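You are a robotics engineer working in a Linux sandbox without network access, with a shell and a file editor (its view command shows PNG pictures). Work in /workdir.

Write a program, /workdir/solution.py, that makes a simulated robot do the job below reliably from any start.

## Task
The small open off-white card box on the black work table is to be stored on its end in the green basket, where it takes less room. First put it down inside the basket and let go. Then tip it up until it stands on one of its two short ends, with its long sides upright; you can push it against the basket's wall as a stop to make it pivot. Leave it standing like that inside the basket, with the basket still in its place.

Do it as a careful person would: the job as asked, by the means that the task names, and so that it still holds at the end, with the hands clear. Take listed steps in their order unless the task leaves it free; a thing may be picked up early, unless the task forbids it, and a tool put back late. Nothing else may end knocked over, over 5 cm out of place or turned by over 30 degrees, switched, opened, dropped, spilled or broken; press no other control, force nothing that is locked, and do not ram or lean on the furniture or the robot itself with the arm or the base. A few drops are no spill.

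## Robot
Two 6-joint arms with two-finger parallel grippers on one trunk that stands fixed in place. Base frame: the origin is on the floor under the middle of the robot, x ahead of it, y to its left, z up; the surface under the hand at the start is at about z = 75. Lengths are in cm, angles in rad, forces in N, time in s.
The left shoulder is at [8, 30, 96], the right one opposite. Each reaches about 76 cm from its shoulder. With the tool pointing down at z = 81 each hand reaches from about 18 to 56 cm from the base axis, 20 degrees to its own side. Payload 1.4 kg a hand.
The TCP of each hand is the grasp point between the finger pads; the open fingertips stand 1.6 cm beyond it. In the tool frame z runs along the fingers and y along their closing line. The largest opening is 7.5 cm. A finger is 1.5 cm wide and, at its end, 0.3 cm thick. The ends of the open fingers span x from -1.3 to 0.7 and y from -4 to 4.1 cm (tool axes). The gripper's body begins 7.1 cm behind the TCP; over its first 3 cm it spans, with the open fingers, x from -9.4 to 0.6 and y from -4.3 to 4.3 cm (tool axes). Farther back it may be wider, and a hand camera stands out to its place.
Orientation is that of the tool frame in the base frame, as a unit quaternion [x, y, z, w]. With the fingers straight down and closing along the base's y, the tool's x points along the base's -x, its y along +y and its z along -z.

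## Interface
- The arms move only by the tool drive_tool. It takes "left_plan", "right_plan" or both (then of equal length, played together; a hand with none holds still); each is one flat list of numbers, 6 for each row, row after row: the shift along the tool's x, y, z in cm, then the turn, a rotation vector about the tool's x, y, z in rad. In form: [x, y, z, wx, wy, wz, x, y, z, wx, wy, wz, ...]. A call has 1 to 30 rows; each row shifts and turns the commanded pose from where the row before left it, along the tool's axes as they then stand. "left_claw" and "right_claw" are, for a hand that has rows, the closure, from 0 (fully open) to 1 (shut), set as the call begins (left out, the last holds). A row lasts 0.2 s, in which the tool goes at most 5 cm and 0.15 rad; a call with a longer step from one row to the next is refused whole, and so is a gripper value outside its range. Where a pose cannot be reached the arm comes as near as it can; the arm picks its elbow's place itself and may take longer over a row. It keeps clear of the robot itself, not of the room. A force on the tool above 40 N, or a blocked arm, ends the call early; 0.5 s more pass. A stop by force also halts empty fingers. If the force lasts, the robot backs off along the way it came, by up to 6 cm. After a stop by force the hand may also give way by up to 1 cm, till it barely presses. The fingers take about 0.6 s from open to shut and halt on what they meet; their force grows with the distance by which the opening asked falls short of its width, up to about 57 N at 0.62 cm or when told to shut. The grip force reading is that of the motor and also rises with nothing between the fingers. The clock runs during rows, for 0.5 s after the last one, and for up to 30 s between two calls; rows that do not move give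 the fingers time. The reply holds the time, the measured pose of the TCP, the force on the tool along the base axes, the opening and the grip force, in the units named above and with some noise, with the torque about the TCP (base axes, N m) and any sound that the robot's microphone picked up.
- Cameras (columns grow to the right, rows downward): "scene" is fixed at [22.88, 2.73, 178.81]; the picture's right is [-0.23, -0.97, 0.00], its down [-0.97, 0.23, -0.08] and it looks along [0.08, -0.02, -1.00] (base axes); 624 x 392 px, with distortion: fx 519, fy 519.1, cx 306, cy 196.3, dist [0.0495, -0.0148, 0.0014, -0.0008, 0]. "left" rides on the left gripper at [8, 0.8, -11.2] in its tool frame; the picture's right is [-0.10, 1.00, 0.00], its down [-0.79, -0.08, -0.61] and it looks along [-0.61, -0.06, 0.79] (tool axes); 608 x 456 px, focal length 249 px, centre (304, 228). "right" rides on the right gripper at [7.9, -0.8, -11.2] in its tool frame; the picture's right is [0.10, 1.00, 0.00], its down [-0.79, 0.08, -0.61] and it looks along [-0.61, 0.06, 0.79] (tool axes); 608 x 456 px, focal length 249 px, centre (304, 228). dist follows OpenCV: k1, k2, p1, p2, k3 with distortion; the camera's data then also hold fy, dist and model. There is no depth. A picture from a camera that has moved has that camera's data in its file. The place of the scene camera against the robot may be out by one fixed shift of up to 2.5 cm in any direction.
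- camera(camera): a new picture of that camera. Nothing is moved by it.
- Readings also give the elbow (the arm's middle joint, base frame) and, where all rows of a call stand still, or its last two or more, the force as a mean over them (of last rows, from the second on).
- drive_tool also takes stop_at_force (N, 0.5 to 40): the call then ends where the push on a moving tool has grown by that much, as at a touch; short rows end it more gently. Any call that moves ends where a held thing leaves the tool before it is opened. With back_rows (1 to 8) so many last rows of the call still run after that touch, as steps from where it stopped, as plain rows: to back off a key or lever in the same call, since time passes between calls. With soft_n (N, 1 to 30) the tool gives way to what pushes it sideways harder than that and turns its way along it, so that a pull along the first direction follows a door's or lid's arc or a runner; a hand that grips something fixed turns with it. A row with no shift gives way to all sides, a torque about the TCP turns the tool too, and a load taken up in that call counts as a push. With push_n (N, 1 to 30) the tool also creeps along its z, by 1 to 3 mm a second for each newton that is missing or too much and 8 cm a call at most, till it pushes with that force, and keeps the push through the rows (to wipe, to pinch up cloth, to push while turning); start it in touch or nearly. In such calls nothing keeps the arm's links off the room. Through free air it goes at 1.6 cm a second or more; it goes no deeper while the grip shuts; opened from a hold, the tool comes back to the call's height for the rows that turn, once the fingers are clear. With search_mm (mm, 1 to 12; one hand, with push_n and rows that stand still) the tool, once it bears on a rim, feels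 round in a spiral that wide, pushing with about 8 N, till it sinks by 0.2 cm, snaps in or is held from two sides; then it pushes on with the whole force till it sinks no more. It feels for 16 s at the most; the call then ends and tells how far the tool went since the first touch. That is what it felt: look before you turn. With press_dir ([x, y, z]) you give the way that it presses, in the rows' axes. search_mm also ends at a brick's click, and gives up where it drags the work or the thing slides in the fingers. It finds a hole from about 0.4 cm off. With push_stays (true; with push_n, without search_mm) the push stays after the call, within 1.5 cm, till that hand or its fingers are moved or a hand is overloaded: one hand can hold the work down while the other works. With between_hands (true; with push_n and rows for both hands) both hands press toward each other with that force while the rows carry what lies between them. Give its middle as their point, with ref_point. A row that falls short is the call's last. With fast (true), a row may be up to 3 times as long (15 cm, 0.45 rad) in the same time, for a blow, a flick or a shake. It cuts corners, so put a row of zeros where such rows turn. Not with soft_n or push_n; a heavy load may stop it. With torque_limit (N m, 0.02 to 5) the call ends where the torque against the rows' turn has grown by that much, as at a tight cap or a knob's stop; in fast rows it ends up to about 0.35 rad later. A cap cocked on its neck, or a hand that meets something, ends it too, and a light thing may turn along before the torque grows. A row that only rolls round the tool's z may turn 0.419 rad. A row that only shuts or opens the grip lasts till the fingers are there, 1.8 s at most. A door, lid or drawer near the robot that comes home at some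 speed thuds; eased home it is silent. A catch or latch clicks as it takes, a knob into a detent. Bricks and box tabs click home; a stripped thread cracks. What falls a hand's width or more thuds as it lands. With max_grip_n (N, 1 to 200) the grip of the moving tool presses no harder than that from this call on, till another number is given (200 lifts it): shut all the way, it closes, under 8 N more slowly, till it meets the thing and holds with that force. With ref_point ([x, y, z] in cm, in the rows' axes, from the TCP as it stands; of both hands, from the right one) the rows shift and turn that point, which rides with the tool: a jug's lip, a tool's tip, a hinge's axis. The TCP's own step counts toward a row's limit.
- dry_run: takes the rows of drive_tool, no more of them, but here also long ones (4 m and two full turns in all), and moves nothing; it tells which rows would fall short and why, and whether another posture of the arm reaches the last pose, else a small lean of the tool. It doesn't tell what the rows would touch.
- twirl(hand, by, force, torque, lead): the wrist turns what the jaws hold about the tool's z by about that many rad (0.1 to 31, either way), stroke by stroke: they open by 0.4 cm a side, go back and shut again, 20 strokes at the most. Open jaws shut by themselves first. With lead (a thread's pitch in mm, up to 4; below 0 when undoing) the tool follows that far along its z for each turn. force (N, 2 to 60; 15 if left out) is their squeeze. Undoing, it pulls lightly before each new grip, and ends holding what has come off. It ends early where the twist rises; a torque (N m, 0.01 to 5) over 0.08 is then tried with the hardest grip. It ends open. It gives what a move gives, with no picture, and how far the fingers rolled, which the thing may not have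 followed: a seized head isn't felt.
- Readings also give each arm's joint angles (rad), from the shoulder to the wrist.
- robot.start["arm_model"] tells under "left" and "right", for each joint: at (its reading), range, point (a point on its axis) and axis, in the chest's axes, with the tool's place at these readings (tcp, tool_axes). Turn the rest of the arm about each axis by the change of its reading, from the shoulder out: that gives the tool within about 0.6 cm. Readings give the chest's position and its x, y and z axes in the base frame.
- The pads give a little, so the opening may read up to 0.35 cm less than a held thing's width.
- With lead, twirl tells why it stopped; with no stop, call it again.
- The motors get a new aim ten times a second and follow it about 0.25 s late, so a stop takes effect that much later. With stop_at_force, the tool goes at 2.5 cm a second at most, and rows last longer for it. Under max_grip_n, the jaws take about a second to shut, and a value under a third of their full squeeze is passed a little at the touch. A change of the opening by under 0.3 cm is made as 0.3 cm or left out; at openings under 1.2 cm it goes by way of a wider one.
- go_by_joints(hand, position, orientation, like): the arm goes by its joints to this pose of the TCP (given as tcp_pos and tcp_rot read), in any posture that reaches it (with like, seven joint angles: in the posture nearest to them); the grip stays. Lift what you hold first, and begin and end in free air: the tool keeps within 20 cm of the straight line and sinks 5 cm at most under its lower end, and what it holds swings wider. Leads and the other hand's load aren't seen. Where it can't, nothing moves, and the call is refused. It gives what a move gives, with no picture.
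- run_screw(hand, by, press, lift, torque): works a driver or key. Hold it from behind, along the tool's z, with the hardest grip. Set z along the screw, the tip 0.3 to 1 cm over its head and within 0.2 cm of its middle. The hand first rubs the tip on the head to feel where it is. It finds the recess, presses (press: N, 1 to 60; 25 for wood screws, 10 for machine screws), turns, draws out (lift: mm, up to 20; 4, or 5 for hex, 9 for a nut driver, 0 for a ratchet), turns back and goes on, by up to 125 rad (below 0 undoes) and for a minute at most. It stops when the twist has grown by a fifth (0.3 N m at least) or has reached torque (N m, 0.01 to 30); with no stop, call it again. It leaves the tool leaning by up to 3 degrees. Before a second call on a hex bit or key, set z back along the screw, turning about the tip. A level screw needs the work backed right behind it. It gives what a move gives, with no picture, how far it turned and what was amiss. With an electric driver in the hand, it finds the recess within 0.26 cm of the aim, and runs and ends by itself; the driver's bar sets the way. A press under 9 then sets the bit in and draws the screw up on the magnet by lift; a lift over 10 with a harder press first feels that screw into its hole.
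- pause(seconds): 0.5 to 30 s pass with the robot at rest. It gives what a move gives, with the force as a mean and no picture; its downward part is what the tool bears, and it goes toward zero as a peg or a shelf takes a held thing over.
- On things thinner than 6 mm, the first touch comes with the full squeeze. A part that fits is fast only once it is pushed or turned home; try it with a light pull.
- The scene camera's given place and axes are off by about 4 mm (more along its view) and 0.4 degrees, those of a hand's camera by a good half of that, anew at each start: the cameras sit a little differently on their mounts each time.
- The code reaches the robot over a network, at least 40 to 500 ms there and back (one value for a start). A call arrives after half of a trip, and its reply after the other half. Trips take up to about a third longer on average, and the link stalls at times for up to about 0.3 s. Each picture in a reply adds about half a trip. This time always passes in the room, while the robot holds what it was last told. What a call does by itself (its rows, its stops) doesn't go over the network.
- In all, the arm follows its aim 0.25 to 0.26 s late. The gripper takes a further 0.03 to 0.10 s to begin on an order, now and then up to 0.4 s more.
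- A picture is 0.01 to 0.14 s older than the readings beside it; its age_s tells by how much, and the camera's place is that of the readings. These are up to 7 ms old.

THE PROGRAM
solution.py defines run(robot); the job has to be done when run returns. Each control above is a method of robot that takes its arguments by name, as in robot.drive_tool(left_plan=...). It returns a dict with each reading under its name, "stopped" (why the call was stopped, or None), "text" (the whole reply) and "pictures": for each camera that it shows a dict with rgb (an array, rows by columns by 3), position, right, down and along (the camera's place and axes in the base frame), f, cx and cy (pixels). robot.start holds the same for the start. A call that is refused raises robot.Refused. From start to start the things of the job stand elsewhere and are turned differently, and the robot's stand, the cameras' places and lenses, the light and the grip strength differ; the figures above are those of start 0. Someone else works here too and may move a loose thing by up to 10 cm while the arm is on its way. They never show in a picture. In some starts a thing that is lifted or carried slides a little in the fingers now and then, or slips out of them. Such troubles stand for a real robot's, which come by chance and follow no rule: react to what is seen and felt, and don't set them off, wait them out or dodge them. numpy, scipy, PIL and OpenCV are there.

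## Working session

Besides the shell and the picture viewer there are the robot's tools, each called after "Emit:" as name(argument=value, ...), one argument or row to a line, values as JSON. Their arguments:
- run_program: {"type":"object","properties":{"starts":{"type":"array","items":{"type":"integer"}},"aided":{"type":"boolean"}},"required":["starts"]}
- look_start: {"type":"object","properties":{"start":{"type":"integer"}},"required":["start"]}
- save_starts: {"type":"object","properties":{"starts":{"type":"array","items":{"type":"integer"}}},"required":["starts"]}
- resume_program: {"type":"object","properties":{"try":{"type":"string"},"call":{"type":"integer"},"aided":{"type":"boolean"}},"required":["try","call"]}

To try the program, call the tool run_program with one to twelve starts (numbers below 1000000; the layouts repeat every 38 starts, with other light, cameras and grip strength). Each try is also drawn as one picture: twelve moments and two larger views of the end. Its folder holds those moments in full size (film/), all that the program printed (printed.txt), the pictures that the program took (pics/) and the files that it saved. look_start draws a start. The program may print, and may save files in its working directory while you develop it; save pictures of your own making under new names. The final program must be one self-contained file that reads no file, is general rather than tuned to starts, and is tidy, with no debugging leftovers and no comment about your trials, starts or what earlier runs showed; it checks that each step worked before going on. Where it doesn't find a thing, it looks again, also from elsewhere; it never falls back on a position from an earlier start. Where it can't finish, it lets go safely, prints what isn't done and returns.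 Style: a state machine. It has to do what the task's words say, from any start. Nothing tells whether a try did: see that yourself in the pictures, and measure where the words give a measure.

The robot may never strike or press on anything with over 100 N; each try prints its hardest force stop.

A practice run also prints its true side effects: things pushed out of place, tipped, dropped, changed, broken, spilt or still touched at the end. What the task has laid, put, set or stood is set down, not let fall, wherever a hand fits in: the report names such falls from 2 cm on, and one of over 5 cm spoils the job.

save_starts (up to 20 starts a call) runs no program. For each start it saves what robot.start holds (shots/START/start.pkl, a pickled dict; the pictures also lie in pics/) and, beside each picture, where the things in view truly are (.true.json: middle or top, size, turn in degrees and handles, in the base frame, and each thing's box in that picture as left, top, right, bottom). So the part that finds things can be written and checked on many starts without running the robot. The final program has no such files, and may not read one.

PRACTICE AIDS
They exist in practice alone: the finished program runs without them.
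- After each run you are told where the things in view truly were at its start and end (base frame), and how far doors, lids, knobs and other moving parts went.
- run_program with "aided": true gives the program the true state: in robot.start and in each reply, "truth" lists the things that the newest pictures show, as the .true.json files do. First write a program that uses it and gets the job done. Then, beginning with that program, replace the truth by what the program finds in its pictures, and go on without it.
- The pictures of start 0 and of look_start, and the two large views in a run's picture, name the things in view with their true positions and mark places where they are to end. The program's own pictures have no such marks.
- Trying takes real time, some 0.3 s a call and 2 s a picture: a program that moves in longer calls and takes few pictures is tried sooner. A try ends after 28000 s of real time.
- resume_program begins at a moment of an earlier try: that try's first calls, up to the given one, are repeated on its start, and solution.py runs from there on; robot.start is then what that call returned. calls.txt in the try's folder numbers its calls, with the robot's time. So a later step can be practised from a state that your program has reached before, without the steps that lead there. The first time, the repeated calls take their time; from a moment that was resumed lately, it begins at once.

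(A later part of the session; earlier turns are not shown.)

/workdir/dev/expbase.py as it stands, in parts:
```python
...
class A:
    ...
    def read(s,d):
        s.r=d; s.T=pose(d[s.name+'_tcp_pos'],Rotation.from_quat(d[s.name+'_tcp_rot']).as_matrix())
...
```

View /workdir/runs/028_start142/film.png

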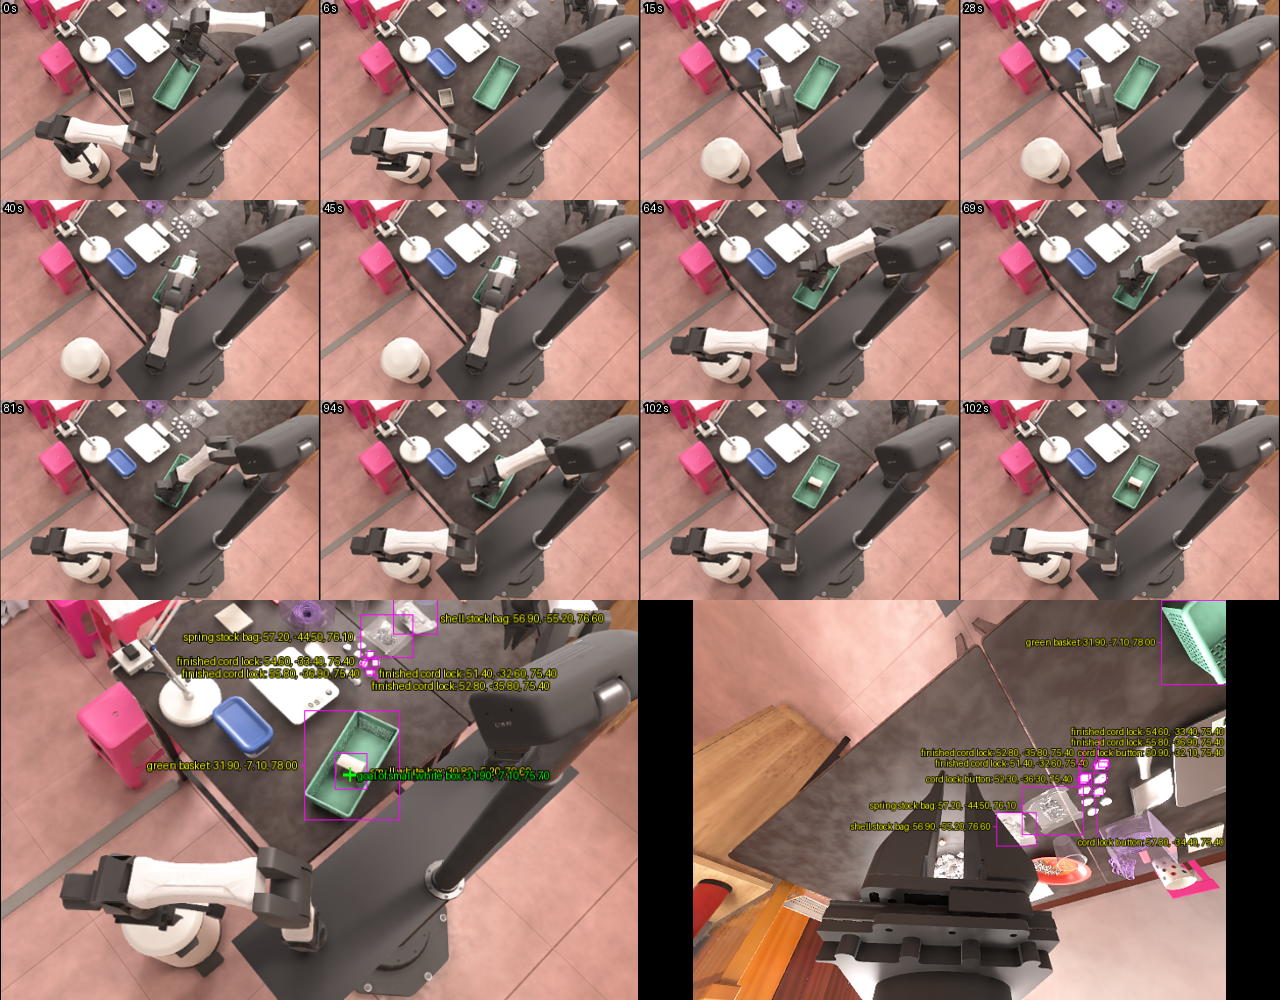

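Emit:
run_program(
  starts=[181,182,183,184,185,186,187,188,189,190,191,192],
)

```text
start 181: the program ran to its end; ended at 108 s after 58 calls; force stops 0; side effects: none; picture: runs/029_start181/film.png
truly, at the start (base frame, cm): small white box middle [48.4, 9.6, 76.7], turned -98.0 degrees; green basket top [39.9, -11.8, 75.4], turned 97.0 degrees; green basket middle [39.9, -11.8, 78.0], turned 97.0 degrees; bench scale tare button middle [58.4, -18.5, 76.9], slid to -0.0 (shut 0.0, open 0.2); cord lock button middle [55.9, -32.1, 75.4], slid to -0.0 (shut 0.0, open 0.4); finished cord lock middle [56.4, -32.6, 75.4], turned -134.0 degrees; cord lock button middle [57.3, -36.2, 75.4], slid to -0.0 (shut 0.0, open 0.4); finished cord lock middle [57.8, -35.8, 75.4], turned -51.0 degrees; finished cord lock middle [59.6, -33.4, 75.4], turned 119.0 degrees; cord lock button middle [60.2, -33.1, 75.4], slid to -0.0 (shut 0.0, open 0.4); parts scoop middle [64.8, -26.2, 77.1], turned -180.0 degrees
truly, at the end (base frame, cm): small white box middle [39.2, -11.4, 79.6], turned -88.0 degrees; green basket top [38.9, -11.7, 75.4], turned 97.0 degrees; green basket middle [38.9, -11.7, 78.0], turned 97.0 degrees; cord lock button middle [57.3, -36.2, 75.4], slid to -0.0 (shut 0.0, open 0.4); cord lock button middle [55.9, -32.1, 75.4], slid to -0.0 (shut 0.0, open 0.4); finished cord lock middle [56.4, -32.6, 75.4], turned -134.0 degrees; finished cord lock middle [57.8, -35.8, 75.4], turned -51.0 degrees
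truly, parts that move: bench scale tare button slides from 0 (shut) to 2 (open) mm: -0 at the start, -0 to -0 on the way, -0 at the end; cord lock button slides from 0 (shut) to 4 (open) mm: -0 at the start, -0 to -0 on the way, -0 at the end; work lamp switch slides from 0 (shut) to 2 (open) mm: -0 at the start, -0 to -0 on the way, -0 at the end
Done: the box stands on its end in the basket.
surv plan appr pinc carr set_ plan go_o aim_ pres roll with chec fini

start 182: the program ran to its end; ended at 121 s after 60 calls; force stops 0; side effects: none; picture: runs/029_start182/film.png
truly, at the start (base frame, cm): small white box middle [32.5, 6.1, 76.7], turned 11.0 degrees; green basket top [32.2, -22.1, 75.4], turned -174.0 degrees; green basket middle [32.2, -22.1, 78.0], turned -174.0 degrees; cord lock button middle [50.9, -32.1, 75.4], slid to -0.0 (shut 0.0, open 0.4); finished cord lock middle [51.4, -32.6, 75.4], turned -134.0 degrees; bench scale tare button middle [53.4, -18.5, 76.9], slid to -0.0 (shut 0.0, open 0.2); cord lock button middle [52.3, -36.3, 75.4], slid to -0.0 (shut 0.0, open 0.4); finished cord lock middle [52.8, -35.8, 75.4], turned -51.0 degrees; lid middle [59.0, 7.0, 80.9], turned -180.0 degrees; finished cord lock middle [54.6, -33.4, 75.4], turned 119.0 degrees; cord lock button middle [55.2, -33.1, 75.4], slid to -0.0 (shut 0.0, open 0.4); finished cord lock middle [55.8, -36.9, 75.4], turned 81.0 degrees; lidded box middle [59.0, 7.0, 78.0], turned -180.0 degrees; cord lock button middle [56.5, -37.0, 75.4], slid to -0.0 (shut 0.0, open 0.4); cord lock button middle [57.8, -34.4, 75.4], slid to -0.0 (shut 0.0, open 0.4); parts scoop middle [59.8, -26.2, 77.1], turned 180.0 degrees
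truly, at the end (base frame, cm): small white box middle [33.5, -23.2, 79.6], turned 5.0 degrees; green basket top [32.8, -21.5, 75.4], turned -173.0 degrees; green basket middle [32.8, -21.5, 78.0], turned -173.0 degrees; cord lock button middle [52.3, -36.3, 75.4], slid to -0.0 (shut 0.0, open 0.4); cord lock button middle [50.9, -32.1, 75.4], slid to -0.0 (shut 0.0, open 0.4); finished cord lock middle [51.4, -32.6, 75.4], turned -134.0 degrees; finished cord lock middle [52.8, -35.8, 75.4], turned -51.0 degrees; spring stock bag middle [57.2, -44.5, 76.1]; finished cord lock middle [54.6, -33.4, 75.4], turned 119.0 degrees; finished cord lock middle [55.8, -36.9, 75.4], turned 81.0 degrees; cord lock button middle [55.2, -33.1, 75.4], slid to -0.0 (shut 0.0, open 0.4); shell stock bag middle [56.9, -55.2, 76.6]; cord lock button middle [56.5, -37.0, 75.4], slid to -0.0 (shut 0.0, open 0.4); cord lock button middle [57.8, -34.4, 75.4], slid to -0.0 (shut 0.0, open 0.4); finished cord lock middle [58.5, -34.4, 75.4], turned -86.0 degrees; finished cord lock middle [59.6, -37.1, 75.4], turned 70.0 degrees
truly, parts that move: cord lock button slides from 0 (shut) to 4 (open) mm: -0 at the start, -0 to -0 on the way, -0 at the end; bench scale tare button slides from 0 (shut) to 2 (open) mm: -0 at the start, -0 to -0 on the way, -0 at the end
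Done: the box stands on its end in the basket.
surv plan appr pinc plan appr pinc carr set_ plan go_o aim_ pres roll with chec fini

start 183: the program ran to its end; ended at 142 s after 87 calls; force stops 0; side effects: none; picture: runs/029_start183/film.png
truly, at the start (base frame, cm): small white box middle [32.2, 16.9, 76.7], turned 133.0 degrees; green basket top [37.6, -15.0, 75.4], turned -127.0 degrees; green basket middle [37.6, -15.0, 78.0], turned -127.0 degrees; lid middle [64.0, 12.0, 80.9], turned -180.0 degrees; bench scale tare button middle [58.4, -13.5, 76.9], slid to -0.0 (shut 0.0, open 0.2); lidded box middle [64.0, 12.0, 78.0], turned -180.0 degrees
truly, at the end (base frame, cm): small white box middle [39.9, -14.9, 79.6], turned -129.0 degrees; green basket top [37.8, -14.3, 75.4], turned -127.0 degrees; green basket middle [37.8, -14.3, 78.0], turned -127.0 degrees; cord lock button middle [57.3, -31.3, 75.4], slid to -0.0 (shut 0.0, open 0.4)
truly, parts that move: bench scale tare button slides from 0 (shut) to 2 (open) mm: -0 at the start, -0 to -0 on the way, -0 at the end; cord lock button slides from 0 (shut) to 4 (open) mm: -0 at the start, -0 to -0 on the way, -0 at the end
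check: the box has not come to stand
Done: the box stands on its end in the basket.
surv plan appr pinc carr set_ plan go_o aim_ pres roll with chec ! reco surv plan go_o aim_ pres roll with chec fini

start 184: the program ran to its end; ended at 123 s after 56 calls; force stops 0; side effects: none; picture: runs/029_start184/film.png
truly, at the start (base frame, cm): small white box middle [29.1, 37.8, 76.7], turned 111.0 degrees; green basket top [39.1, 10.4, 75.4], turned 76.0 degrees; green basket middle [39.1, 10.4, 78.0], turned 76.0 degrees; lid middle [40.3, 50.2, 80.9], turned -135.0 degrees; lidded box middle [40.3, 50.2, 78.0], turned -135.0 degrees; work lamp middle [57.9, 59.5, 97.8], turned 45.0 degrees; bench scale middle [56.6, 38.2, 75.9], turned -45.0 degrees; bench scale tare button middle [54.4, 28.2, 76.9], slid to -0.0 (shut 0.0, open 0.2); work lamp switch middle [56.1, 67.9, 77.2], slid to -0.0 (shut 0.0, open 0.2); parts scoop middle [64.3, 27.3, 77.1], turned -135.0 degrees
truly, at the end (base frame, cm): small white box middle [37.4, 10.9, 79.6], turned 69.0 degrees; green basket middle [39.3, 10.4, 78.0], turned 75.0 degrees; lid middle [40.3, 50.2, 80.9], turned -135.0 degrees; lidded box middle [40.3, 50.2, 78.0], turned -135.0 degrees; work lamp middle [57.9, 59.5, 97.8], turned 45.0 degrees; bench scale middle [56.6, 38.2, 75.9], turned -45.0 degrees; bench scale tare button middle [54.4, 28.2, 76.9], slid to -0.0 (shut 0.0, open 0.2)
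truly, parts that move: bench scale tare button slides from 0 (shut) to 2 (open) mm: -0 at the start, -0 to -0 on the way, -0 at the end; work lamp switch slides from 0 (shut) to 2 (open) mm: -0 at the start, -0 to -0 on the way, -0 at the end; cord lock button slides from 0 (shut) to 4 (open) mm: -0 at the start, -0 to -0 on the way, -0 at the end
Done: the box stands on its end in the basket.
surv plan appr pinc carr set_ plan go_o aim_ pres roll with chec fini

start 185: the program ran to its end; ended at 111 s after 64 calls; force stops 0; side effects: none; picture: runs/029_start185/film.png
truly, at the start (base frame, cm): small white box middle [34.9, 20.1, 76.7], turned 16.0 degrees; green basket top [37.1, -10.6, 75.4], turned 17.0 degrees; green basket middle [37.1, -10.6, 78.0], turned 17.0 degrees; lid middle [59.0, 12.0, 80.9], turned -180.0 degrees; bench scale tare button middle [53.4, -13.5, 76.9], slid to -0.0 (shut 0.0, open 0.2); lidded box middle [59.0, 12.0, 78.0], turned -180.0 degrees; cord lock button middle [50.9, -27.1, 75.4], slid to -0.0 (shut 0.0, open 0.4); finished cord lock middle [51.4, -27.6, 75.4], turned -134.0 degrees; finished cord lock middle [54.6, -28.4, 75.4], turned 119.0 degrees; finished cord lock middle [52.8, -30.8, 75.4], turned -51.0 degrees; cord lock button middle [55.2, -28.1, 75.4], slid to -0.0 (shut 0.0, open 0.4); bench scale middle [62.0, -8.0, 75.9], turned -90.0 degrees; parts scoop middle [59.8, -21.2, 77.1], turned 180.0 degrees
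truly, at the end (base frame, cm): small white box middle [38.1, -12.1, 79.6], turned 15.0 degrees; green basket top [37.5, -10.1, 75.4], turned 17.0 degrees; green basket middle [37.5, -10.1, 78.0], turned 17.0 degrees; cord lock button middle [52.3, -31.3, 75.4], slid to -0.0 (shut 0.0, open 0.4); shell stock bag middle [56.9, -50.2, 76.6]; finished cord lock middle [52.8, -30.8, 75.4], turned -51.0 degrees; cord lock button middle [50.9, -27.1, 75.4], slid to -0.0 (shut 0.0, open 0.4); spring stock bag middle [57.2, -39.5, 76.1]; finished cord lock middle [51.4, -27.6, 75.4], turned -134.0 degrees; scorched reject shell middle [51.5, -67.0, 75.4], turned 125.0 degrees; finished cord lock middle [55.8, -31.9, 75.4], turned 81.0 degrees; finished cord lock middle [54.6, -28.4, 75.4], turned 119.0 degrees; cord lock button middle [56.5, -32.0, 75.4], slid to -0.0 (shut 0.0, open 0.4); cord lock button middle [55.2, -28.1, 75.4], slid to -0.0 (shut 0.0, open 0.4); plastic tub middle [60.5, -60.0, 79.3], turned 90.0 degrees
truly, parts that move: bench scale tare button slides from 0 (shut) to 2 (open) mm: -0 at the start, -0 to -0 on the way, -0 at the end; cord lock button slides from 0 (shut) to 4 (open) mm: -0 at the start, -0 to -0 on the way, -0 at the end
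Done: the box stands on its end in the basket.
surv plan appr pinc plan appr pinc carr set_ plan go_o aim_ pres roll with chec fini

start 186: the program ran to its end; ended at 104 s after 55 calls; force stops 0; side effects: none; picture: runs/029_start186/film.png
truly, at the start (base frame, cm): small white box middle [54.4, 25.4, 76.7], turned 61.0 degrees; green basket top [42.5, -9.0, 75.4], turned -160.0 degrees; green basket middle [42.5, -9.0, 78.0], turned -160.0 degrees; bench scale tare button middle [63.4, -8.5, 76.9], slid to -0.0 (shut 0.0, open 0.2)
truly, at the end (base frame, cm): small white box middle [43.0, -9.8, 79.6], turned 17.0 degrees; green basket top [42.5, -8.1, 75.4], turned -161.0 degrees; green basket middle [42.5, -8.1, 78.0], turned -161.0 degrees
truly, parts that move: bench scale tare button slides from 0 (shut) to 2 (open) mm: -0 at the start, -0 to -0 on the way, -0 at the end; work lamp switch slides from 0 (shut) to 2 (open) mm: -0 at the start, -0 to -0 on the way, -0 at the end; cord lock button slides from 0 (shut) to 4 (open) mm: -0 at the start, -0 to -0 on the way, -0 at the end
Done: the box stands on its end in the basket.
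surv plan appr pinc carr set_ plan go_o aim_ pres roll with chec fini

start 187: the program ran to its end; ended at 103 s after 59 calls; force stops 0; side effects: none; picture: runs/029_start187/film.png
truly, at the start (base frame, cm): small white box middle [47.2, 21.3, 76.7], turned 141.0 degrees; green basket top [32.5, -3.8, 75.4], turned -171.0 degrees; green basket middle [32.5, -3.8, 78.0], turned -171.0 degrees; bench scale tare button middle [58.4, -13.5, 76.9], slid to -0.0 (shut 0.0, open 0.2); cord lock button middle [55.9, -27.1, 75.4], slid to -0.0 (shut 0.0, open 0.4); finished cord lock middle [56.4, -27.6, 75.4], turned -134.0 degrees
truly, at the end (base frame, cm): small white box middle [32.7, -2.2, 79.6], turned -170.0 degrees; green basket top [32.9, -4.2, 75.4], turned -171.0 degrees; green basket middle [32.9, -4.2, 78.0], turned -171.0 degrees; cord lock button middle [57.3, -31.2, 75.4], slid to -0.0 (shut 0.0, open 0.4)
truly, parts that move: bench scale tare button slides from 0 (shut) to 2 (open) mm: -0 at the start, -0 to -0 on the way, -0 at the end; cord lock button slides from 0 (shut) to 4 (open) mm: -0 at the start, -0 to -0 on the way, -0 at the end
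Done: the box stands on its end in the basket.
surv plan appr pinc carr set_ plan go_o aim_ pres roll with chec fini

start 188: the program ran to its end; ended at 106 s after 54 calls; force stops 0; side effects: none; picture: runs/029_start188/film.png
truly, at the start (base frame, cm): small white box middle [41.1, 14.2, 76.7], turned 154.0 degrees; green basket top [43.5, -11.6, 75.4], turned -163.0 degrees; green basket middle [43.5, -11.6, 78.0], turned -163.0 degrees; cord lock button middle [60.9, -22.1, 75.4], slid to -0.0 (shut 0.0, open 0.4); bench scale tare button middle [63.4, -8.5, 76.9], slid to -0.0 (shut 0.0, open 0.2); finished cord lock middle [61.4, -22.6, 75.4], turned -134.0 degrees; finished cord lock middle [62.8, -25.8, 75.4], turned -51.0 degrees; finished cord lock middle [64.6, -23.4, 75.4], turned 119.0 degrees
truly, at the end (base frame, cm): small white box middle [44.2, -11.1, 79.6], turned -166.0 degrees; green basket top [43.5, -10.4, 75.4], turned -163.0 degrees; green basket middle [43.5, -10.4, 78.0], turned -163.0 degrees
truly, parts that move: cord lock button slides from 0 (shut) to 4 (open) mm: -0 at the start, -0 to -0 on the way, -0 at the end; bench scale tare button slides from 0 (shut) to 2 (open) mm: -0 at the start, -0 to -0 on the way, -0 at the end
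Done: the box stands on its end in the basket.
surv plan appr pinc carr set_ plan go_o aim_ pres roll with chec fini

start 189: the program ran to its end; ended at 102 s after 59 calls; force stops 0; side effects: none; picture: runs/029_start189/film.png
truly, at the start (base frame, cm): small white box middle [35.2, 10.3, 76.7], turned 59.0 degrees; green basket top [37.2, -17.3, 75.4], turned 177.0 degrees; green basket middle [37.2, -17.3, 78.0], turned 177.0 degrees; cord lock button middle [55.9, -27.1, 75.4], slid to -0.0 (shut 0.0, open 0.4); finished cord lock middle [56.4, -27.6, 75.4], turned -134.0 degrees; bench scale tare button middle [58.4, -13.5, 76.9], slid to -0.0 (shut 0.0, open 0.2); cord lock button middle [57.3, -31.3, 75.4], slid to -0.0 (shut 0.0, open 0.4); finished cord lock middle [57.8, -30.8, 75.4], turned -51.0 degrees; finished cord lock middle [59.6, -28.4, 75.4], turned 119.0 degrees; cord lock button middle [60.2, -28.1, 75.4], slid to -0.0 (shut 0.0, open 0.4); finished cord lock middle [60.8, -31.9, 75.4], turned 81.0 degrees; cord lock button middle [61.5, -32.0, 75.4], slid to -0.0 (shut 0.0, open 0.4); cord lock button middle [62.8, -29.4, 75.4], slid to -0.0 (shut 0.0, open 0.4); finished cord lock middle [63.5, -29.4, 75.4], turned -86.0 degrees; parts scoop middle [64.8, -21.2, 77.1], turned 180.0 degrees; finished cord lock middle [64.6, -32.1, 75.4], turned 70.0 degrees
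truly, at the end (base frame, cm): small white box middle [37.9, -15.8, 79.6], turned 0.0 degrees; green basket top [37.4, -17.7, 75.4], turned 177.0 degrees; green basket middle [37.4, -17.7, 78.0], turned 177.0 degrees
truly, parts that move: cord lock button slides from 0 (shut) to 4 (open) mm: -0 at the start, -0 to -0 on the way, -0 at the end; bench scale tare button slides from 0 (shut) to 2 (open) mm: -0 at the start, -0 to -0 on the way, -0 at the end
Done: the box stands on its end in the basket.
surv plan appr pinc plan appr pinc carr set_ plan go_o aim_ pres roll with chec fini

start 190: the program ran to its end; ended at 93 s after 55 calls; force stops 0; side effects: none; picture: runs/029_start190/film.png
truly, at the start (base frame, cm): small white box middle [33.5, -1.9, 76.7], turned 22.0 degrees; green basket top [39.4, -26.3, 75.4], turned 168.0 degrees; green basket middle [39.4, -26.3, 78.0], turned 168.0 degrees; cord lock button middle [55.9, -32.1, 75.4], slid to -0.0 (shut 0.0, open 0.4); finished cord lock middle [56.4, -32.6, 75.4], turned -134.0 degrees; cord lock button middle [57.3, -36.3, 75.4], slid to -0.0 (shut 0.0, open 0.4); finished cord lock middle [57.8, -35.8, 75.4], turned -51.0 degrees; finished cord lock middle [59.6, -33.4, 75.4], turned 119.0 degrees; bench scale tare button middle [58.4, -18.5, 76.9], slid to -0.0 (shut 0.0, open 0.2); cord lock button middle [60.2, -33.1, 75.4], slid to -0.0 (shut 0.0, open 0.4); finished cord lock middle [60.8, -36.9, 75.4], turned 81.0 degrees; cord lock button middle [61.5, -37.0, 75.4], slid to -0.0 (shut 0.0, open 0.4); cord lock button middle [62.8, -34.4, 75.4], slid to -0.0 (shut 0.0, open 0.4); finished cord lock middle [63.5, -34.4, 75.4], turned -86.0 degrees; spring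 stock bag middle [62.2, -44.5, 76.1]; parts scoop middle [64.8, -26.2, 77.1], turned 180.0 degrees
truly, at the end (base frame, cm): small white box middle [40.4, -24.6, 79.6], turned -9.0 degrees; green basket top [39.7, -26.4, 75.4], turned 168.0 degrees; green basket middle [39.7, -26.4, 78.0], turned 168.0 degrees; cord lock button middle [57.3, -36.3, 75.4], slid to -0.0 (shut 0.0, open 0.4); cord lock button middle [55.9, -32.1, 75.4], slid to -0.0 (shut 0.0, open 0.4); finished cord lock middle [56.4, -32.6, 75.4], turned -134.0 degrees; finished cord lock middle [57.8, -35.8, 75.4], turned -51.0 degrees
truly, parts that move: cord lock button slides from 0 (shut) to 4 (open) mm: -0 at the start, -0 to -0 on the way, -0 at the end; bench scale tare button slides from 0 (shut) to 2 (open) mm: -0 at the start, -0 to -0 on the way, -0 at the end
Done: the box stands on its end in the basket.
surv plan appr pinc carr set_ plan go_o aim_ pres roll with chec fini

start 191: the program ran to its end; ended at 120 s after 57 calls; force stops 0; side effects: none; picture: runs/029_start191/film.png
truly, at the start (base frame, cm): small white box middle [48.8, 9.9, 76.7], turned -123.0 degrees; green basket top [42.6, -10.7, 75.4], turned -80.0 degrees; green basket middle [42.6, -10.7, 78.0], turned -80.0 degrees; bench scale tare button middle [63.4, -18.5, 76.9], slid to -0.0 (shut 0.0, open 0.2); cord lock button middle [60.9, -32.1, 75.4], slid to -0.0 (shut 0.0, open 0.4); finished cord lock middle [61.4, -32.6, 75.4], turned -134.0 degrees
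truly, at the end (base frame, cm): small white box middle [41.0, -11.5, 79.6], turned -74.0 degrees; green basket top [42.9, -10.9, 75.4], turned -80.0 degrees; green basket middle [42.9, -10.9, 78.0], turned -80.0 degrees
truly, parts that move: bench scale tare button slides from 0 (shut) to 2 (open) mm: -0 at the start, -0 to -0 on the way, -0 at the end; cord lock button slides from 0 (shut) to 4 (open) mm: -0 at the start, -0 to -0 on the way, -0 at the end
Done: the box stands on its end in the basket.
surv plan appr pinc carr set_ plan go_o aim_ pres roll with chec fini

start 192: the program ran to its end; ended at 102 s after 56 calls; force stops 0; side effects: none; picture: runs/029_start192/film.png
truly, at the start (base frame, cm): small white box middle [49.5, 23.1, 76.7], turned -12.0 degrees; green basket top [39.4, -11.1, 75.4], turned -21.0 degrees; green basket middle [39.4, -11.1, 78.0], turned -21.0 degrees; bench scale tare button middle [58.4, -13.5, 76.9], slid to -0.0 (shut 0.0, open 0.2); cord lock button middle [55.9, -27.1, 75.4], slid to -0.0 (shut 0.0, open 0.4); finished cord lock middle [56.4, -27.6, 75.4], turned -134.0 degrees
truly, at the end (base frame, cm): small white box middle [39.4, -11.6, 79.6], turned -18.0 degrees; green basket top [39.5, -11.4, 75.4], turned -21.0 degrees; green basket middle [39.5, -11.4, 78.0], turned -21.0 degrees; cord lock button middle [57.3, -31.2, 75.4], slid to -0.0 (shut 0.0, open 0.4)
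truly, parts that move: bench scale tare button slides from 0 (shut) to 2 (open) mm: -0 at the start, -0 to -0 on the way, -0 at the end; cord lock button slides from 0 (shut) to 4 (open) mm: -0 at the start, -0 to -0 on the way, -0 at the end; work lamp switch slides from 0 (shut) to 2 (open) mm: -0 at the start, -0 to -0 on the way, -0 at the end
Done: the box stands on its end in the basket.
surv plan appr pinc carr set_ plan go_o aim_ pres roll with chec fini
```

```bash
cd /workdir; python3 dev/tipstat.py 29; grep -n -A45 "aim_at_rim" runs/029_start183/trace.txt | head -60 | cut -c1-150; cat dev/ev.py | head -30; ls runs | tail -50 | tr '\n' ' '
```

```text
029_start181   r ok n18 y0 -0.30 bear y -0.29 z 3.50 zmin0 3.50 end y -3.7 z  0.30 dz 3.20 ylag 1.2
029_start182   r ok n16 y0 -0.16 bear y  0.14 z 3.55 zmin0 3.47 end y -3.4 z  0.28 dz 3.27 ylag 0.9
029_start183   r NO n18 y0 -0.35 bear y -0.31 z 3.52 zmin0 3.48 end y -3.7 z  0.13 dz 3.39 ylag 0.9
029_start183   r ok n18 y0  0.08 bear y  0.08 z 3.53 zmin0 3.50 end y -3.4 z  0.36 dz 3.17 ylag 1.0
029_start184   r ok n17 y0 -0.27 bear y -0.18 z 3.50 zmin0 3.46 end y -3.6 z  0.41 dz 3.09 ylag 1.2
029_start185   r ok n17 y0 -0.14 bear y -0.14 z 3.33 zmin0 3.28 end y -3.4 z -0.03 dz 3.36 ylag 1.0
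029_start186   r ok n18 y0 -0.12 bear y -0.10 z 3.01 zmin0 2.95 end y -3.5 z -0.32 dz 3.33 ylag 1.0
029_start187   r ok n17 y0 -0.23 bear y -0.20 z 2.99 zmin0 2.97 end y -3.3 z -0.18 dz 3.17 ylag 0.6
029_start188   r ok n16 y0 -0.29 bear y -0.24 z 3.71 zmin0 3.71 end y -3.4 z  0.46 dz 3.25 ylag 1.3
029_start189   r ok n17 y0 -0.21 bear y -0.13 z 3.49 zmin0 3.47 end y -3.3 z  0.38 dz 3.11 ylag 1.1
029_start190   r ok n18 y0 -0.16 bear y -0.15 z 3.46 zmin0 3.39 end y -3.4 z  0.25 dz 3.21 ylag 1.4
029_start191   l ok n17 y0 -0.14 bear y -0.01 z 3.42 zmin0 3.41 end y -3.4 z  0.31 dz 3.11 ylag 1.5
029_start192   r ok n18 y0 -0.20 bear y -0.28 z 3.19 zmin0 3.12 end y -3.3 z  0.05 dz 3.14 ylag 1.0
43:[28] aim_at_rim box (35.2 -12.5 75.4 y-128) bk (38.0 -15.3 75.0 y52)
44-    r 5 at [ 39.19 -14.58  83.8 ] lag [0.29 0.09 0.44] op 1.46
45-  pic 5 right 
46-    fit lying (35.4 -12.5 75.4 y52) sup 1.00 seen 1.00 dbt 0.02 hol 0.70 miss 0.15 err [ 0.75 -2.49  0.3 ]
47-    r 1 at [ 38.9  -14.75  82.6 ] lag [-0.18 -0.08  0.06] op 1.46
48-[31] press_rim box (35.4 -12.5 75.4 y-128) bk (38.0 -15.3 75.0 y52)
49-    r 3 tip [ 0.26 -0.53  4.52] lag [ 0.09 -0.22  0.38] F1
50-    r 1 tip [ 0.07 -0.33  4.18] lag [ 0.15 -0.34  0.34] F1
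51-    r 2 tip [ 0.11 -0.35  3.68] lag [ 0.18 -0.36  0.44] F2
52-    r 2 tip [ 0.12 -0.33  3.57] lag [ 0.2  -0.33  0.93] F4
53-    r 2 tip [ 0.16 -0.31  3.52] lag [ 0.23 -0.31  1.48] F9
54-[36] roll_over box (35.4 -12.5 75.4 y-128) bk (38.0 -15.3 75.0 y52)
55-    r 2 tip [ 0.16 -0.36  3.49] lag [0.22 0.09 1.46] F7
56-    r 2 tip [ 0.21 -0.67  3.48] lag [0.26 0.28 1.45] F7
57-    r 2 tip [ 0.43 -1.79  3.07] lag [ 0.47 -0.32  1.04] F3
58-    r 2 tip [ 0.22 -1.81  1.88] lag [ 0.28 -0.15  0.45] F1
59-    r 2 tip [ 0.22 -1.91  1.17] lag [ 0.29 -0.05  0.34] F-0
60-    r 2 tip [ 0.14 -1.98  0.58] lag [0.21 0.08 0.34] F1
61-    r 2 tip [ 0.1  -2.02  0.18] lag [0.18 0.24 0.54] F2
62-    r 2 tip [ 0.11 -2.07  0.13] lag [0.18 0.38 1.1 ] F5
63-    r 2 tip [ 0.13 -2.09  0.13] lag [0.2  0.53 1.7 ] F10
64-    r 2 tip [ 0.1  -2.13  0.16] lag [0.16 0.96 1.73] F9
65-    r 2 tip [ 0.31 -2.53  0.17] lag [0.37 1.05 1.74] F8
66-    r 2 tip [ 0.51 -3.14  0.16] lag [0.55 0.95 1.74] F8
67-    r 2 tip [ 0.66 -3.72  0.13] lag [0.69 0.87 1.71] F8
68-[49] withdraw box (35.4 -12.5 75.4 y-128) bk (38.0 -15.3 75.0 y52)
69-    r 7 tip [ 0.23 -3.76  0.6 ] lag [-0.36  0.01 -0.75] F-2
70-    r 10 tip [ 0.82 -7.08  1.88] lag [ 0.19 -0.08  0.24] F0
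71-    r 33 tip [ 0.78 -7.3  12.25] lag [ 0.18  0.17 -0.8 ] F-2
72-[53] check box (40.3 -16.3 75.4 y52) bk (38.0 -15.3 75.0 y52)
73-  pic 6 right 
74-    fit lying (35.8 -11.7 75.4 y51) sup 1.00 seen 0.38 dbt 0.04 hol 0.88 miss 0.13 err [ 0.21 -3.04  0.21]
75-    fit standing None
76-  !! Setback('the box has not come to stand')
77-[54] recover box (35.8 -11.7 75.4 y51) bk (38.0 -15.3 75.0 y52)
78-[54] survey box (35.8 -11.7 75.4 y51) bk (38.0 -15.3 75.0 y52)
79-    r 18 at [ 24.19 -46.43 100.77] lag [ 0.63 -0.08 -0.23] op 1.46
80-  pic 7 scene 
81-    fit basket (38.0 -15.8 75.0 y53) sup 1.00 seen 1.00 dbt 0.07 hol 0.00 miss 0.11 err [ 0.02  0.02 -0.93]
82-    fit lying (34.8 -12.3 75.4 y52) sup 1.00 seen 1.00 dbt 0.13 hol 0.68 miss 0.55 err [ 0.01  0.02 -0.98]
83-    fit standing None
84-[56] plan box (34.8 -12.3 75.4 y52) bk (38.0 -15.8 75.0 y53)
85-[56] go_over_box box (34.8 -12.3 75.4 y52) bk (38.0 -15.8 75.0 y53)
86-    r 18 at [ 38.53 -14.37  87.95] lag [ 0.37 -0.2   0.31] op 1.46
87-  pic 8 right 
88-    fit lying (35.4 -11.8 75.4 y52) sup 1.00 seen 1.00 dbt 0.02 hol 0.93 miss 0.20 err [ 0.37 -1.49  0.31]
--
91:[58] aim_at_rim box (35.4 -11.8 75.4 y52) bk (38.7 -15.1 75.0 y52)
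92-    r 5 at [ 39.24 -14.    83.67] lag [ 0.37 -0.13  0.34] op 1.46
93-  pic 9 right 
94-    fit lying (35.6 -11.8 75.4 y52) sup 1.00 seen 1.00 dbt 0.02 hol 0.69 miss 0.13 err [ 0.66 -2.51  0.3 ]
95-    fit standing None
96-    r 1 at [ 39.   -14.09  82.54] lag [-0.09 -0.25  0.  ] op 1.46
97-    r 1 at [ 39.31 -13.89  82.63] lag [ 0.13 -0.3   0.09] op 1.46
98-[62] press_rim box (35.6 -11.8 75.4 y52) bk (38.7 -15.1 75.0 y52)
99-    r 3 tip [ 0.39 -0.11  4.5 ] lag [ 0.22 -0.43  0.4 ] F3
100-    r 1 tip [0.01 0.16 3.99] lag [ 0.21 -0.3   0.19] F2
101-    r 2 tip [0.1  0.08 3.63] lag [ 0.29 -0.38  0.43] F3
102-    r 2 tip [0.15 0.1  3.58] lag [ 0.34 -0.35  0.98] F5
103-    r 2 tip [0.17 0.08 3.53] lag [ 0.36 -0.38  1.53] F8
from tools import *
import re
for d in sorted(sum((glob.glob(f'runs/{int(r):03d}_*') for r in sys.argv[1:]),[]),key=lambda d:(d[5:8],int(d.split('start')[1]))):
    L=pickle.load(open(d+'/log.pkl','rb')); T=open(d+'/trace.txt').read(); log=L['log']; out=d[14:]+' '
    tr=[e for e in log if 'small' in e['truth'] and 'green' in e['truth']]
    if tr:
        k0=P(tr[0]['truth']['green']); prev=None
        for e in tr:
            if e['state']=='go_over_box' and prev!=e['state']:
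                b,k=P(e['truth']['small']),P(e['truth']['green']); r=diff(inverse(k)@b,np.eye(4)); out+='put %.1f %.1f y%.0f bk%.1f '%(*r,norm(diff(k,k0)[:2]))
            prev=e['state']
        out+='end bk%.1f '%norm(diff(P(tr[-1]['truth']['green']),k0)[:2])
    for seg in T.split('] tip_up')[1:]:
        R=[(float(m[2]),float(m[1]),int(m[3]),float(m[4])) for m in re.finditer(r'tip \[\s*\S+\s+(\S+)\s+(\S+?)\s*\].* t(\d+) edge-tip (\S+)',seg.split('] check')[0])]
        if R:
            mid=[r[3] for r in R if 10<r[2]<76] or [9]
            z0=min([r[0] for r in R if r[2]<3 and r[0]>2.5] or [9]); out+='| n%d z0 %.1f slip %.1f..%.1f max t%d '%(len(R),z0,min(mid),max(mid),max(r[2] for r in R))
    out+='| bkfit '+' '.join(m[1] or 'None' for m in re.finditer(r'\] carry.*\n.*\n.*pic.*\n\s*fit basket (?:\(.*?\) sup (\S+)|None)',T))
    print(out, ' '.join(re.findall(r"!! (.*)",T)))
023_start132 023_start133 023_start134 023_start135 023_start136 023_start137 023_start138 023_start139 023_start140 023_start141 024_start136 025_start136 025_start43 025_start46 025_start47 025_start53 025_start60 025_start61 025_start65 026_start46 026_start52 026_start53 026_start61 026_start64 026_start65 027_start142 027_start143 027_start144 027_start145 027_start146 027_start147 027_start148 027_start149 027_start150 027_start151 027_start152 027_start153 028_start142 029_start181 029_start182 029_start183 029_start184 029_start185 029_start186 029_start187 029_start188 029_start189 029_start190 029_start191 029_start192 
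```

```bash
cd /workdir; cat > dev/sunk.py <<'EOF'
import re,glob,sys,numpy as np
first=int(sys.argv[1])
for d in sorted(glob.glob('runs/*_start*')):
    if int(d[5:8])<first: continue
    try: t=re.sub(r'\[\d+\] (roll_over|withdraw).*\n','',open(d+'/trace.txt').read()).replace('press_rim','tip_up')
    except: continue
    for m in re.finditer(r'tip_up box.*?\n((?:    [lr] \d+ tip.*\n)+)(.*\n.*\n.*\n.*\n)',t):
        R=[]
        for l in m.group(1).splitlines():
            v=[float(x) for x in re.findall(r'-?\d+\.?\d*',l.split('tip',1)[1].replace('edge-tip','e'))]
            R.append(v+[np.nan]*(14-len(v)))
        R=np.array(R); ok='fit standing (' in m.group(2) and 'lying (' not in m.group(2)
        if np.isnan(R[0,7]): continue
        B=R[:-3]; free=np.clip(max(B[0,5],B[1,5]),.2,1.1); borne=B[:,5]>free+0.8
        i=np.argmax(borne|(B[:,1]<-0.9)); z0=B[i,2]
        s=' '.join(f"{z0-r[2]:.1f}/{r[1]:.1f}/t{r[7]:.0f}/k{r[12]:.1f}" for r,b in zip(B,borne) if b and z0-r[2]>2.0)
        print(d[5:8],d[14:],'ok' if ok else 'NO',s[:150])
EOF
python3 dev/sunk.py 17
```

```text
019 1 ok 3.0/-2.5/t88/k0.9 3.0/-2.5/t89/k0.9 3.1/-2.5/t90/k0.9 3.1/-2.9/t90/k0.4 3.1/-3.4/t90/k-0.1
019 10 ok 2.7/-2.2/t81/k0.4 2.8/-2.2/t82/k0.4 2.8/-2.2/t83/k0.4 2.8/-2.4/t84/k0.4
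019 12 ok 3.2/-1.7/t90/k1.1 3.2/-1.8/t91/k1.0 3.2/-2.2/t92/k1.0 3.2/-2.6/t92/k1.0 3.2/-3.3/t91/k0.6
019 25 ok 3.0/-1.9/t88/k1.5 3.2/-2.1/t90/k1.5 3.2/-2.2/t91/k1.5 3.2/-2.3/t91/k1.4 3.2/-3.0/t91/k0.8 3.2/-3.5/t91/k0.2
019 3 ok 3.2/-2.4/t90/k1.3 3.2/-2.5/t90/k1.3 3.2/-2.9/t91/k0.9 3.2/-3.2/t91/k0.6 3.2/-4.0/t91/k0.1
019 32 ok 
020 40 ok 3.2/-1.8/t90/k1.6 3.2/-1.8/t91/k1.6 3.1/-2.0/t92/k1.6 3.2/-2.7/t91/k1.2 3.1/-3.3/t91/k1.1 3.1/-4.0/t91/k0.5
020 42 ok 3.1/-2.4/t89/k0.9 3.1/-2.4/t90/k1.0 3.1/-2.6/t90/k0.8 3.2/-3.0/t90/k0.4 3.1/-3.6/t90/k-0.2
020 43 ok 3.3/-2.4/t90/k1.3 3.3/-2.5/t90/k1.3 3.4/-2.6/t92/k1.3 3.4/-2.6/t93/k1.2 3.4/-3.0/t93/k0.9 3.4/-3.5/t94/k0.4
020 45 ok 3.2/-1.4/t90/k1.9 3.2/-1.5/t91/k1.9 3.3/-1.8/t92/k1.6 3.3/-1.9/t92/k1.6 3.2/-2.8/t92/k0.7 3.2/-2.8/t92/k0.7 3.2/-3.5/t92/k0.7
020 46 ok 2.6/-1.5/t80/k1.3 2.7/-1.6/t81/k1.3 2.7/-1.7/t83/k1.3 3.2/-2.5/t90/k1.3 3.3/-2.6/t91/k1.3 3.3/-2.8/t92/k1.1 3.2/-3.6/t92/k0.4
020 47 ok 2.4/-1.5/t74/k1.1 2.4/-1.6/t76/k1.1 2.5/-1.7/t77/k1.1 2.6/-2.2/t81/k1.1 2.7/-2.6/t82/k0.8 2.7/-3.2/t83/k0.3
020 49 ok 2.7/-2.2/t83/k0.8 2.8/-2.3/t84/k0.8 2.8/-2.6/t85/k0.6
020 52 ok 3.3/-1.8/t90/k1.2 3.3/-2.3/t90/k0.7 3.3/-2.4/t92/k0.7 3.3/-2.8/t92/k0.5 3.3/-3.4/t92/k0.1
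020 53 ok 3.2/-2.2/t90/k1.4 3.2/-2.5/t90/k1.2 3.2/-3.0/t90/k0.7 3.2/-3.5/t90/k0.2
020 54 ok 3.0/-2.4/t87/k0.8 3.2/-2.8/t90/k0.8 3.3/-3.1/t90/k0.8 3.3/-3.3/t92/k0.6 3.3/-3.9/t91/k0.2
020 58 ok 3.0/-2.5/t87/k0.9 3.2/-2.6/t89/k0.9 3.3/-2.8/t90/k0.9 3.3/-3.1/t91/k0.6 3.3/-3.6/t91/k0.1
020 60 ok 3.2/-2.1/t90/k1.3 3.3/-2.2/t90/k1.3 3.3/-2.3/t92/k1.3 3.2/-2.6/t92/k1.3 3.2/-3.1/t92/k1.3 3.2/-3.8/t92/k1.3
021 40 ok 3.1/-1.4/t90/k1.5 3.2/-1.4/t90/k1.5 3.1/-1.5/t92/k1.4 3.2/-2.1/t91/k0.9 3.1/-2.8/t91/k0.3 3.1/-3.3/t91/k-0.3 3.1/-3.8/t91/k-0.7
021 46 ok 3.2/-2.3/t90/k1.3 3.2/-2.4/t91/k1.3 3.2/-2.4/t92/k1.3 3.3/-2.5/t92/k1.2 3.2/-3.1/t92/k1.0 3.2/-3.7/t92/k0.6
021 47 ok 2.4/-1.7/t76/k0.9 2.5/-1.8/t77/k0.9 2.5/-2.0/t79/k0.9 2.6/-2.0/t80/k0.9 2.7/-2.4/t81/k0.7 2.6/-3.0/t82/k0.2 2.7/-3.6/t83/k-0.1
021 60 ok 2.5/-2.4/t78/k0.5 2.5/-2.5/t79/k0.5 2.6/-2.6/t80/k0.4 2.7/-3.4/t83/k0.1
021 61 ok 3.2/-2.4/t90/k1.2 3.2/-2.5/t92/k1.1 3.2/-2.7/t93/k1.1 3.2/-3.2/t93/k0.8 3.2/-3.7/t93/k0.3
021 62 ok 3.1/-2.3/t89/k1.3 3.1/-2.4/t90/k1.3 3.2/-2.5/t90/k1.3 3.2/-2.6/t91/k1.3 3.2/-2.7/t92/k1.3 3.2/-3.4/t92/k0.7
021 64 ok 2.7/-2.2/t80/k0.4 2.7/-2.3/t80/k0.4 2.7/-2.5/t81/k0.3 2.9/-3.0/t85/k0.3
021 65 ok 3.1/-2.2/t89/k1.5 3.1/-2.4/t89/k1.5 3.2/-2.5/t90/k1.5 3.2/-3.1/t90/k0.9 3.2/-3.6/t90/k0.4
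021 67 ok 3.2/-1.8/t90/k1.5 3.2/-1.9/t91/k1.5 3.2/-1.9/t92/k1.5 3.2/-2.5/t92/k0.9 3.2/-2.7/t92/k0.9 3.2/-3.2/t92/k0.9 3.2/-3.9/t92/k0.9
021 69 ok 3.1/-2.1/t88/k1.0 3.1/-2.2/t89/k1.0 3.2/-2.3/t90/k1.0 3.2/-2.3/t90/k1.0 3.2/-3.1/t90/k0.2 3.2/-3.6/t90/k-0.3
024 136 NO 
024 136 ok 2.4/-2.5/t77/k1.0 2.6/-3.0/t84/k1.0
025 136 ok 3.2/-3.1/t90/k1.1 3.2/-3.2/t90/k1.1 3.2/-3.7/t90/k0.6
025 43 ok 3.2/-2.7/t90/k0.8 3.3/-2.8/t92/k0.8 3.3/-2.9/t93/k0.8 3.4/-3.0/t94/k0.8 3.4/-3.1/t95/k0.8 3.4/-3.9/t95/k0.1
025 46 ok 3.2/-2.4/t90/k1.6 3.2/-2.5/t92/k1.6 3.2/-2.8/t91/k1.4 3.2/-3.4/t92/k0.8
025 47 ok 3.1/-2.6/t89/k1.1 3.2/-2.7/t90/k1.1 3.2/-2.9/t90/k1.1 3.2/-3.0/t91/k1.0 3.2/-3.6/t91/k0.3
025 53 ok 3.3/-2.4/t90/k1.5 3.3/-2.5/t90/k1.5 3.3/-2.6/t92/k1.5 3.3/-3.1/t93/k1.1 3.3/-3.5/t93/k0.8
025 60 ok 2.9/-2.9/t84/k0.5 3.0/-3.3/t87/k0.5
025 61 ok 3.2/-2.9/t90/k0.8 3.1/-3.0/t93/k0.8 3.2/-3.0/t91/k0.7 3.2/-3.8/t92/k0.0
025 65 ok 3.3/-3.2/t90/k1.2 3.2/-3.6/t90/k0.8
026 46 NO 4.9/-2.5/t0/k1.5 4.9/-2.6/t0/k1.5 4.9/-3.0/t0/k1.1 4.9/-3.5/t0/k0.6
026 46 NO 4.5/-3.0/t0/k1.1 4.5/-3.0/t0/k1.1 4.5/-3.4/t0/k0.9
026 46 ok 3.2/-2.6/t90/k1.5 3.2/-2.7/t92/k1.5 3.3/-2.8/t94/k1.5 3.3/-3.2/t93/k1.1 3.2/-3.8/t94/k0.5
026 52 NO 2.1/-1.6/t0/k-0.3 2.1/-2.1/t0/k-0.7 2.1/-2.6/t0/k-1.1 2.1/-2.8/t0/k-1.4 2.1/-3.2/t0/k-1.8 2.0/-4.0/t0/k-2.6
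026 52 NO 4.7/-1.6/t0/k-0.6 4.7/-1.6/t0/k-0.6 4.7/-2.2/t0/k-1.2 4.6/-2.8/t0/k-1.7 4.7/-3.2/t0/k-2.1 4.7/-3.4/t0/k-2.2
026 52 NO 2.8/-1.9/t4/k-0.0 2.7/-1.9/t4/k-0.0 2.6/-2.0/t5/k-0.0 2.6/-2.3/t5/k-0.2 2.6/-2.8/t5/k-0.7 2.6/-3.2/t5/k-1.0 2.6/-3.8/t5/k-1.6
026 52 NO 3.3/-1.7/t4/k-0.0 3.3/-1.7/t4/k-0.0 3.2/-1.9/t4/k-0.1 3.2/-2.5/t5/k-0.6 3.2/-2.8/t5/k-0.9 3.2/-3.4/t5/k-1.5
026 52 ok 
026 53 NO 3.4/-3.3/t0/k0.9
026 53 NO 
026 53 NO 3.9/-1.8/t0/k0.0 3.8/-1.9/t0/k-0.1 3.8/-2.0/t0/k-0.1 3.9/-2.2/t0/k-0.2 3.8/-2.9/t0/k-0.9 3.8/-3.2/t0/k-1.1 3.8/-3.9/t0/k-1.8
026 53 NO 3.5/-3.2/t0/k0.9 3.4/-3.3/t0/k0.9 3.4/-3.4/t0/k0.8
026 53 NO 3.5/-3.0/t0/k1.1 3.4/-3.2/t0/k1.1 3.4/-3.3/t0/k1.1 3.4/-3.9/t0/k0.5
026 53 NO 3.1/-1.8/t0/k-0.0 3.1/-1.9/t0/k-0.1 3.1/-2.2/t0/k-0.3 3.1/-2.6/t0/k-0.7 3.1/-3.1/t0/k-1.2 3.1/-3.7/t0/k-1.6
026 53 NO 3.4/-3.3/t0/k1.5 3.3/-3.3/t0/k1.4
026 53 NO 3.4/-2.8/t0/k1.1 3.4/-2.9/t0/k1.1 3.4/-3.2/t0/k0.8 3.4/-3.5/t0/k0.6
026 53 NO 3.4/-3.2/t0/k0.9 3.4/-3.4/t0/k0.9
026 61 NO 3.8/-2.3/t0/k0.0 3.8/-2.4/t0/k0.0 3.7/-2.5/t0/k0.0 3.8/-2.6/t0/k-0.1 3.7/-3.1/t0/k-0.6 3.7/-3.5/t0/k-1.0
026 61 NO 4.1/-2.2/t0/k0.0 4.2/-2.3/t0/k0.0 4.2/-2.4/t0/k0.0 4.1/-2.8/t0/k-0.3 4.1/-3.3/t0/k-0.8
026 61 NO 3.5/-2.2/t0/k0.0 3.5/-2.4/t0/k0.0 3.5/-2.4/t0/k0.0 3.5/-2.5/t0/k0.0 3.5/-3.2/t0/k-0.7 3.5/-3.6/t0/k-1.0
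026 61 NO 3.0/-2.1/t0/k0.0 3.0/-2.2/t0/k0.0 3.0/-2.3/t0/k0.0 3.0/-2.7/t0/k-0.4 3.0/-3.2/t0/k-0.9 3.0/-3.6/t0/k-1.3
026 61 NO 4.7/-1.9/t0/k0.0 4.7/-2.0/t0/k0.0 4.7/-2.1/t0/k0.0 4.7/-2.6/t0/k-0.5 4.6/-3.2/t0/k-1.1 4.6/-3.6/t0/k-1.5
026 61 NO 
026 61 NO 4.5/-1.9/t0/k0.0 4.5/-1.9/t0/k0.0 4.5/-2.0/t0/k0.0 4.5/-2.5/t0/k-0.5 4.5/-3.0/t0/k-1.0 4.5/-3.6/t0/k-1.6
026 61 NO 4.5/-1.9/t0/k0.0 4.5/-1.9/t0/k0.0 4.5/-2.0/t0/k0.0 4.5/-2.4/t0/k-0.3 4.5/-3.0/t0/k-0.8 4.5/-3.4/t0/k-1.3
026 61 NO 
026 64 ok 3.3/-3.0/t90/k1.0 3.3/-3.1/t93/k1.0 3.3/-3.4/t94/k0.8
026 65 ok 
```

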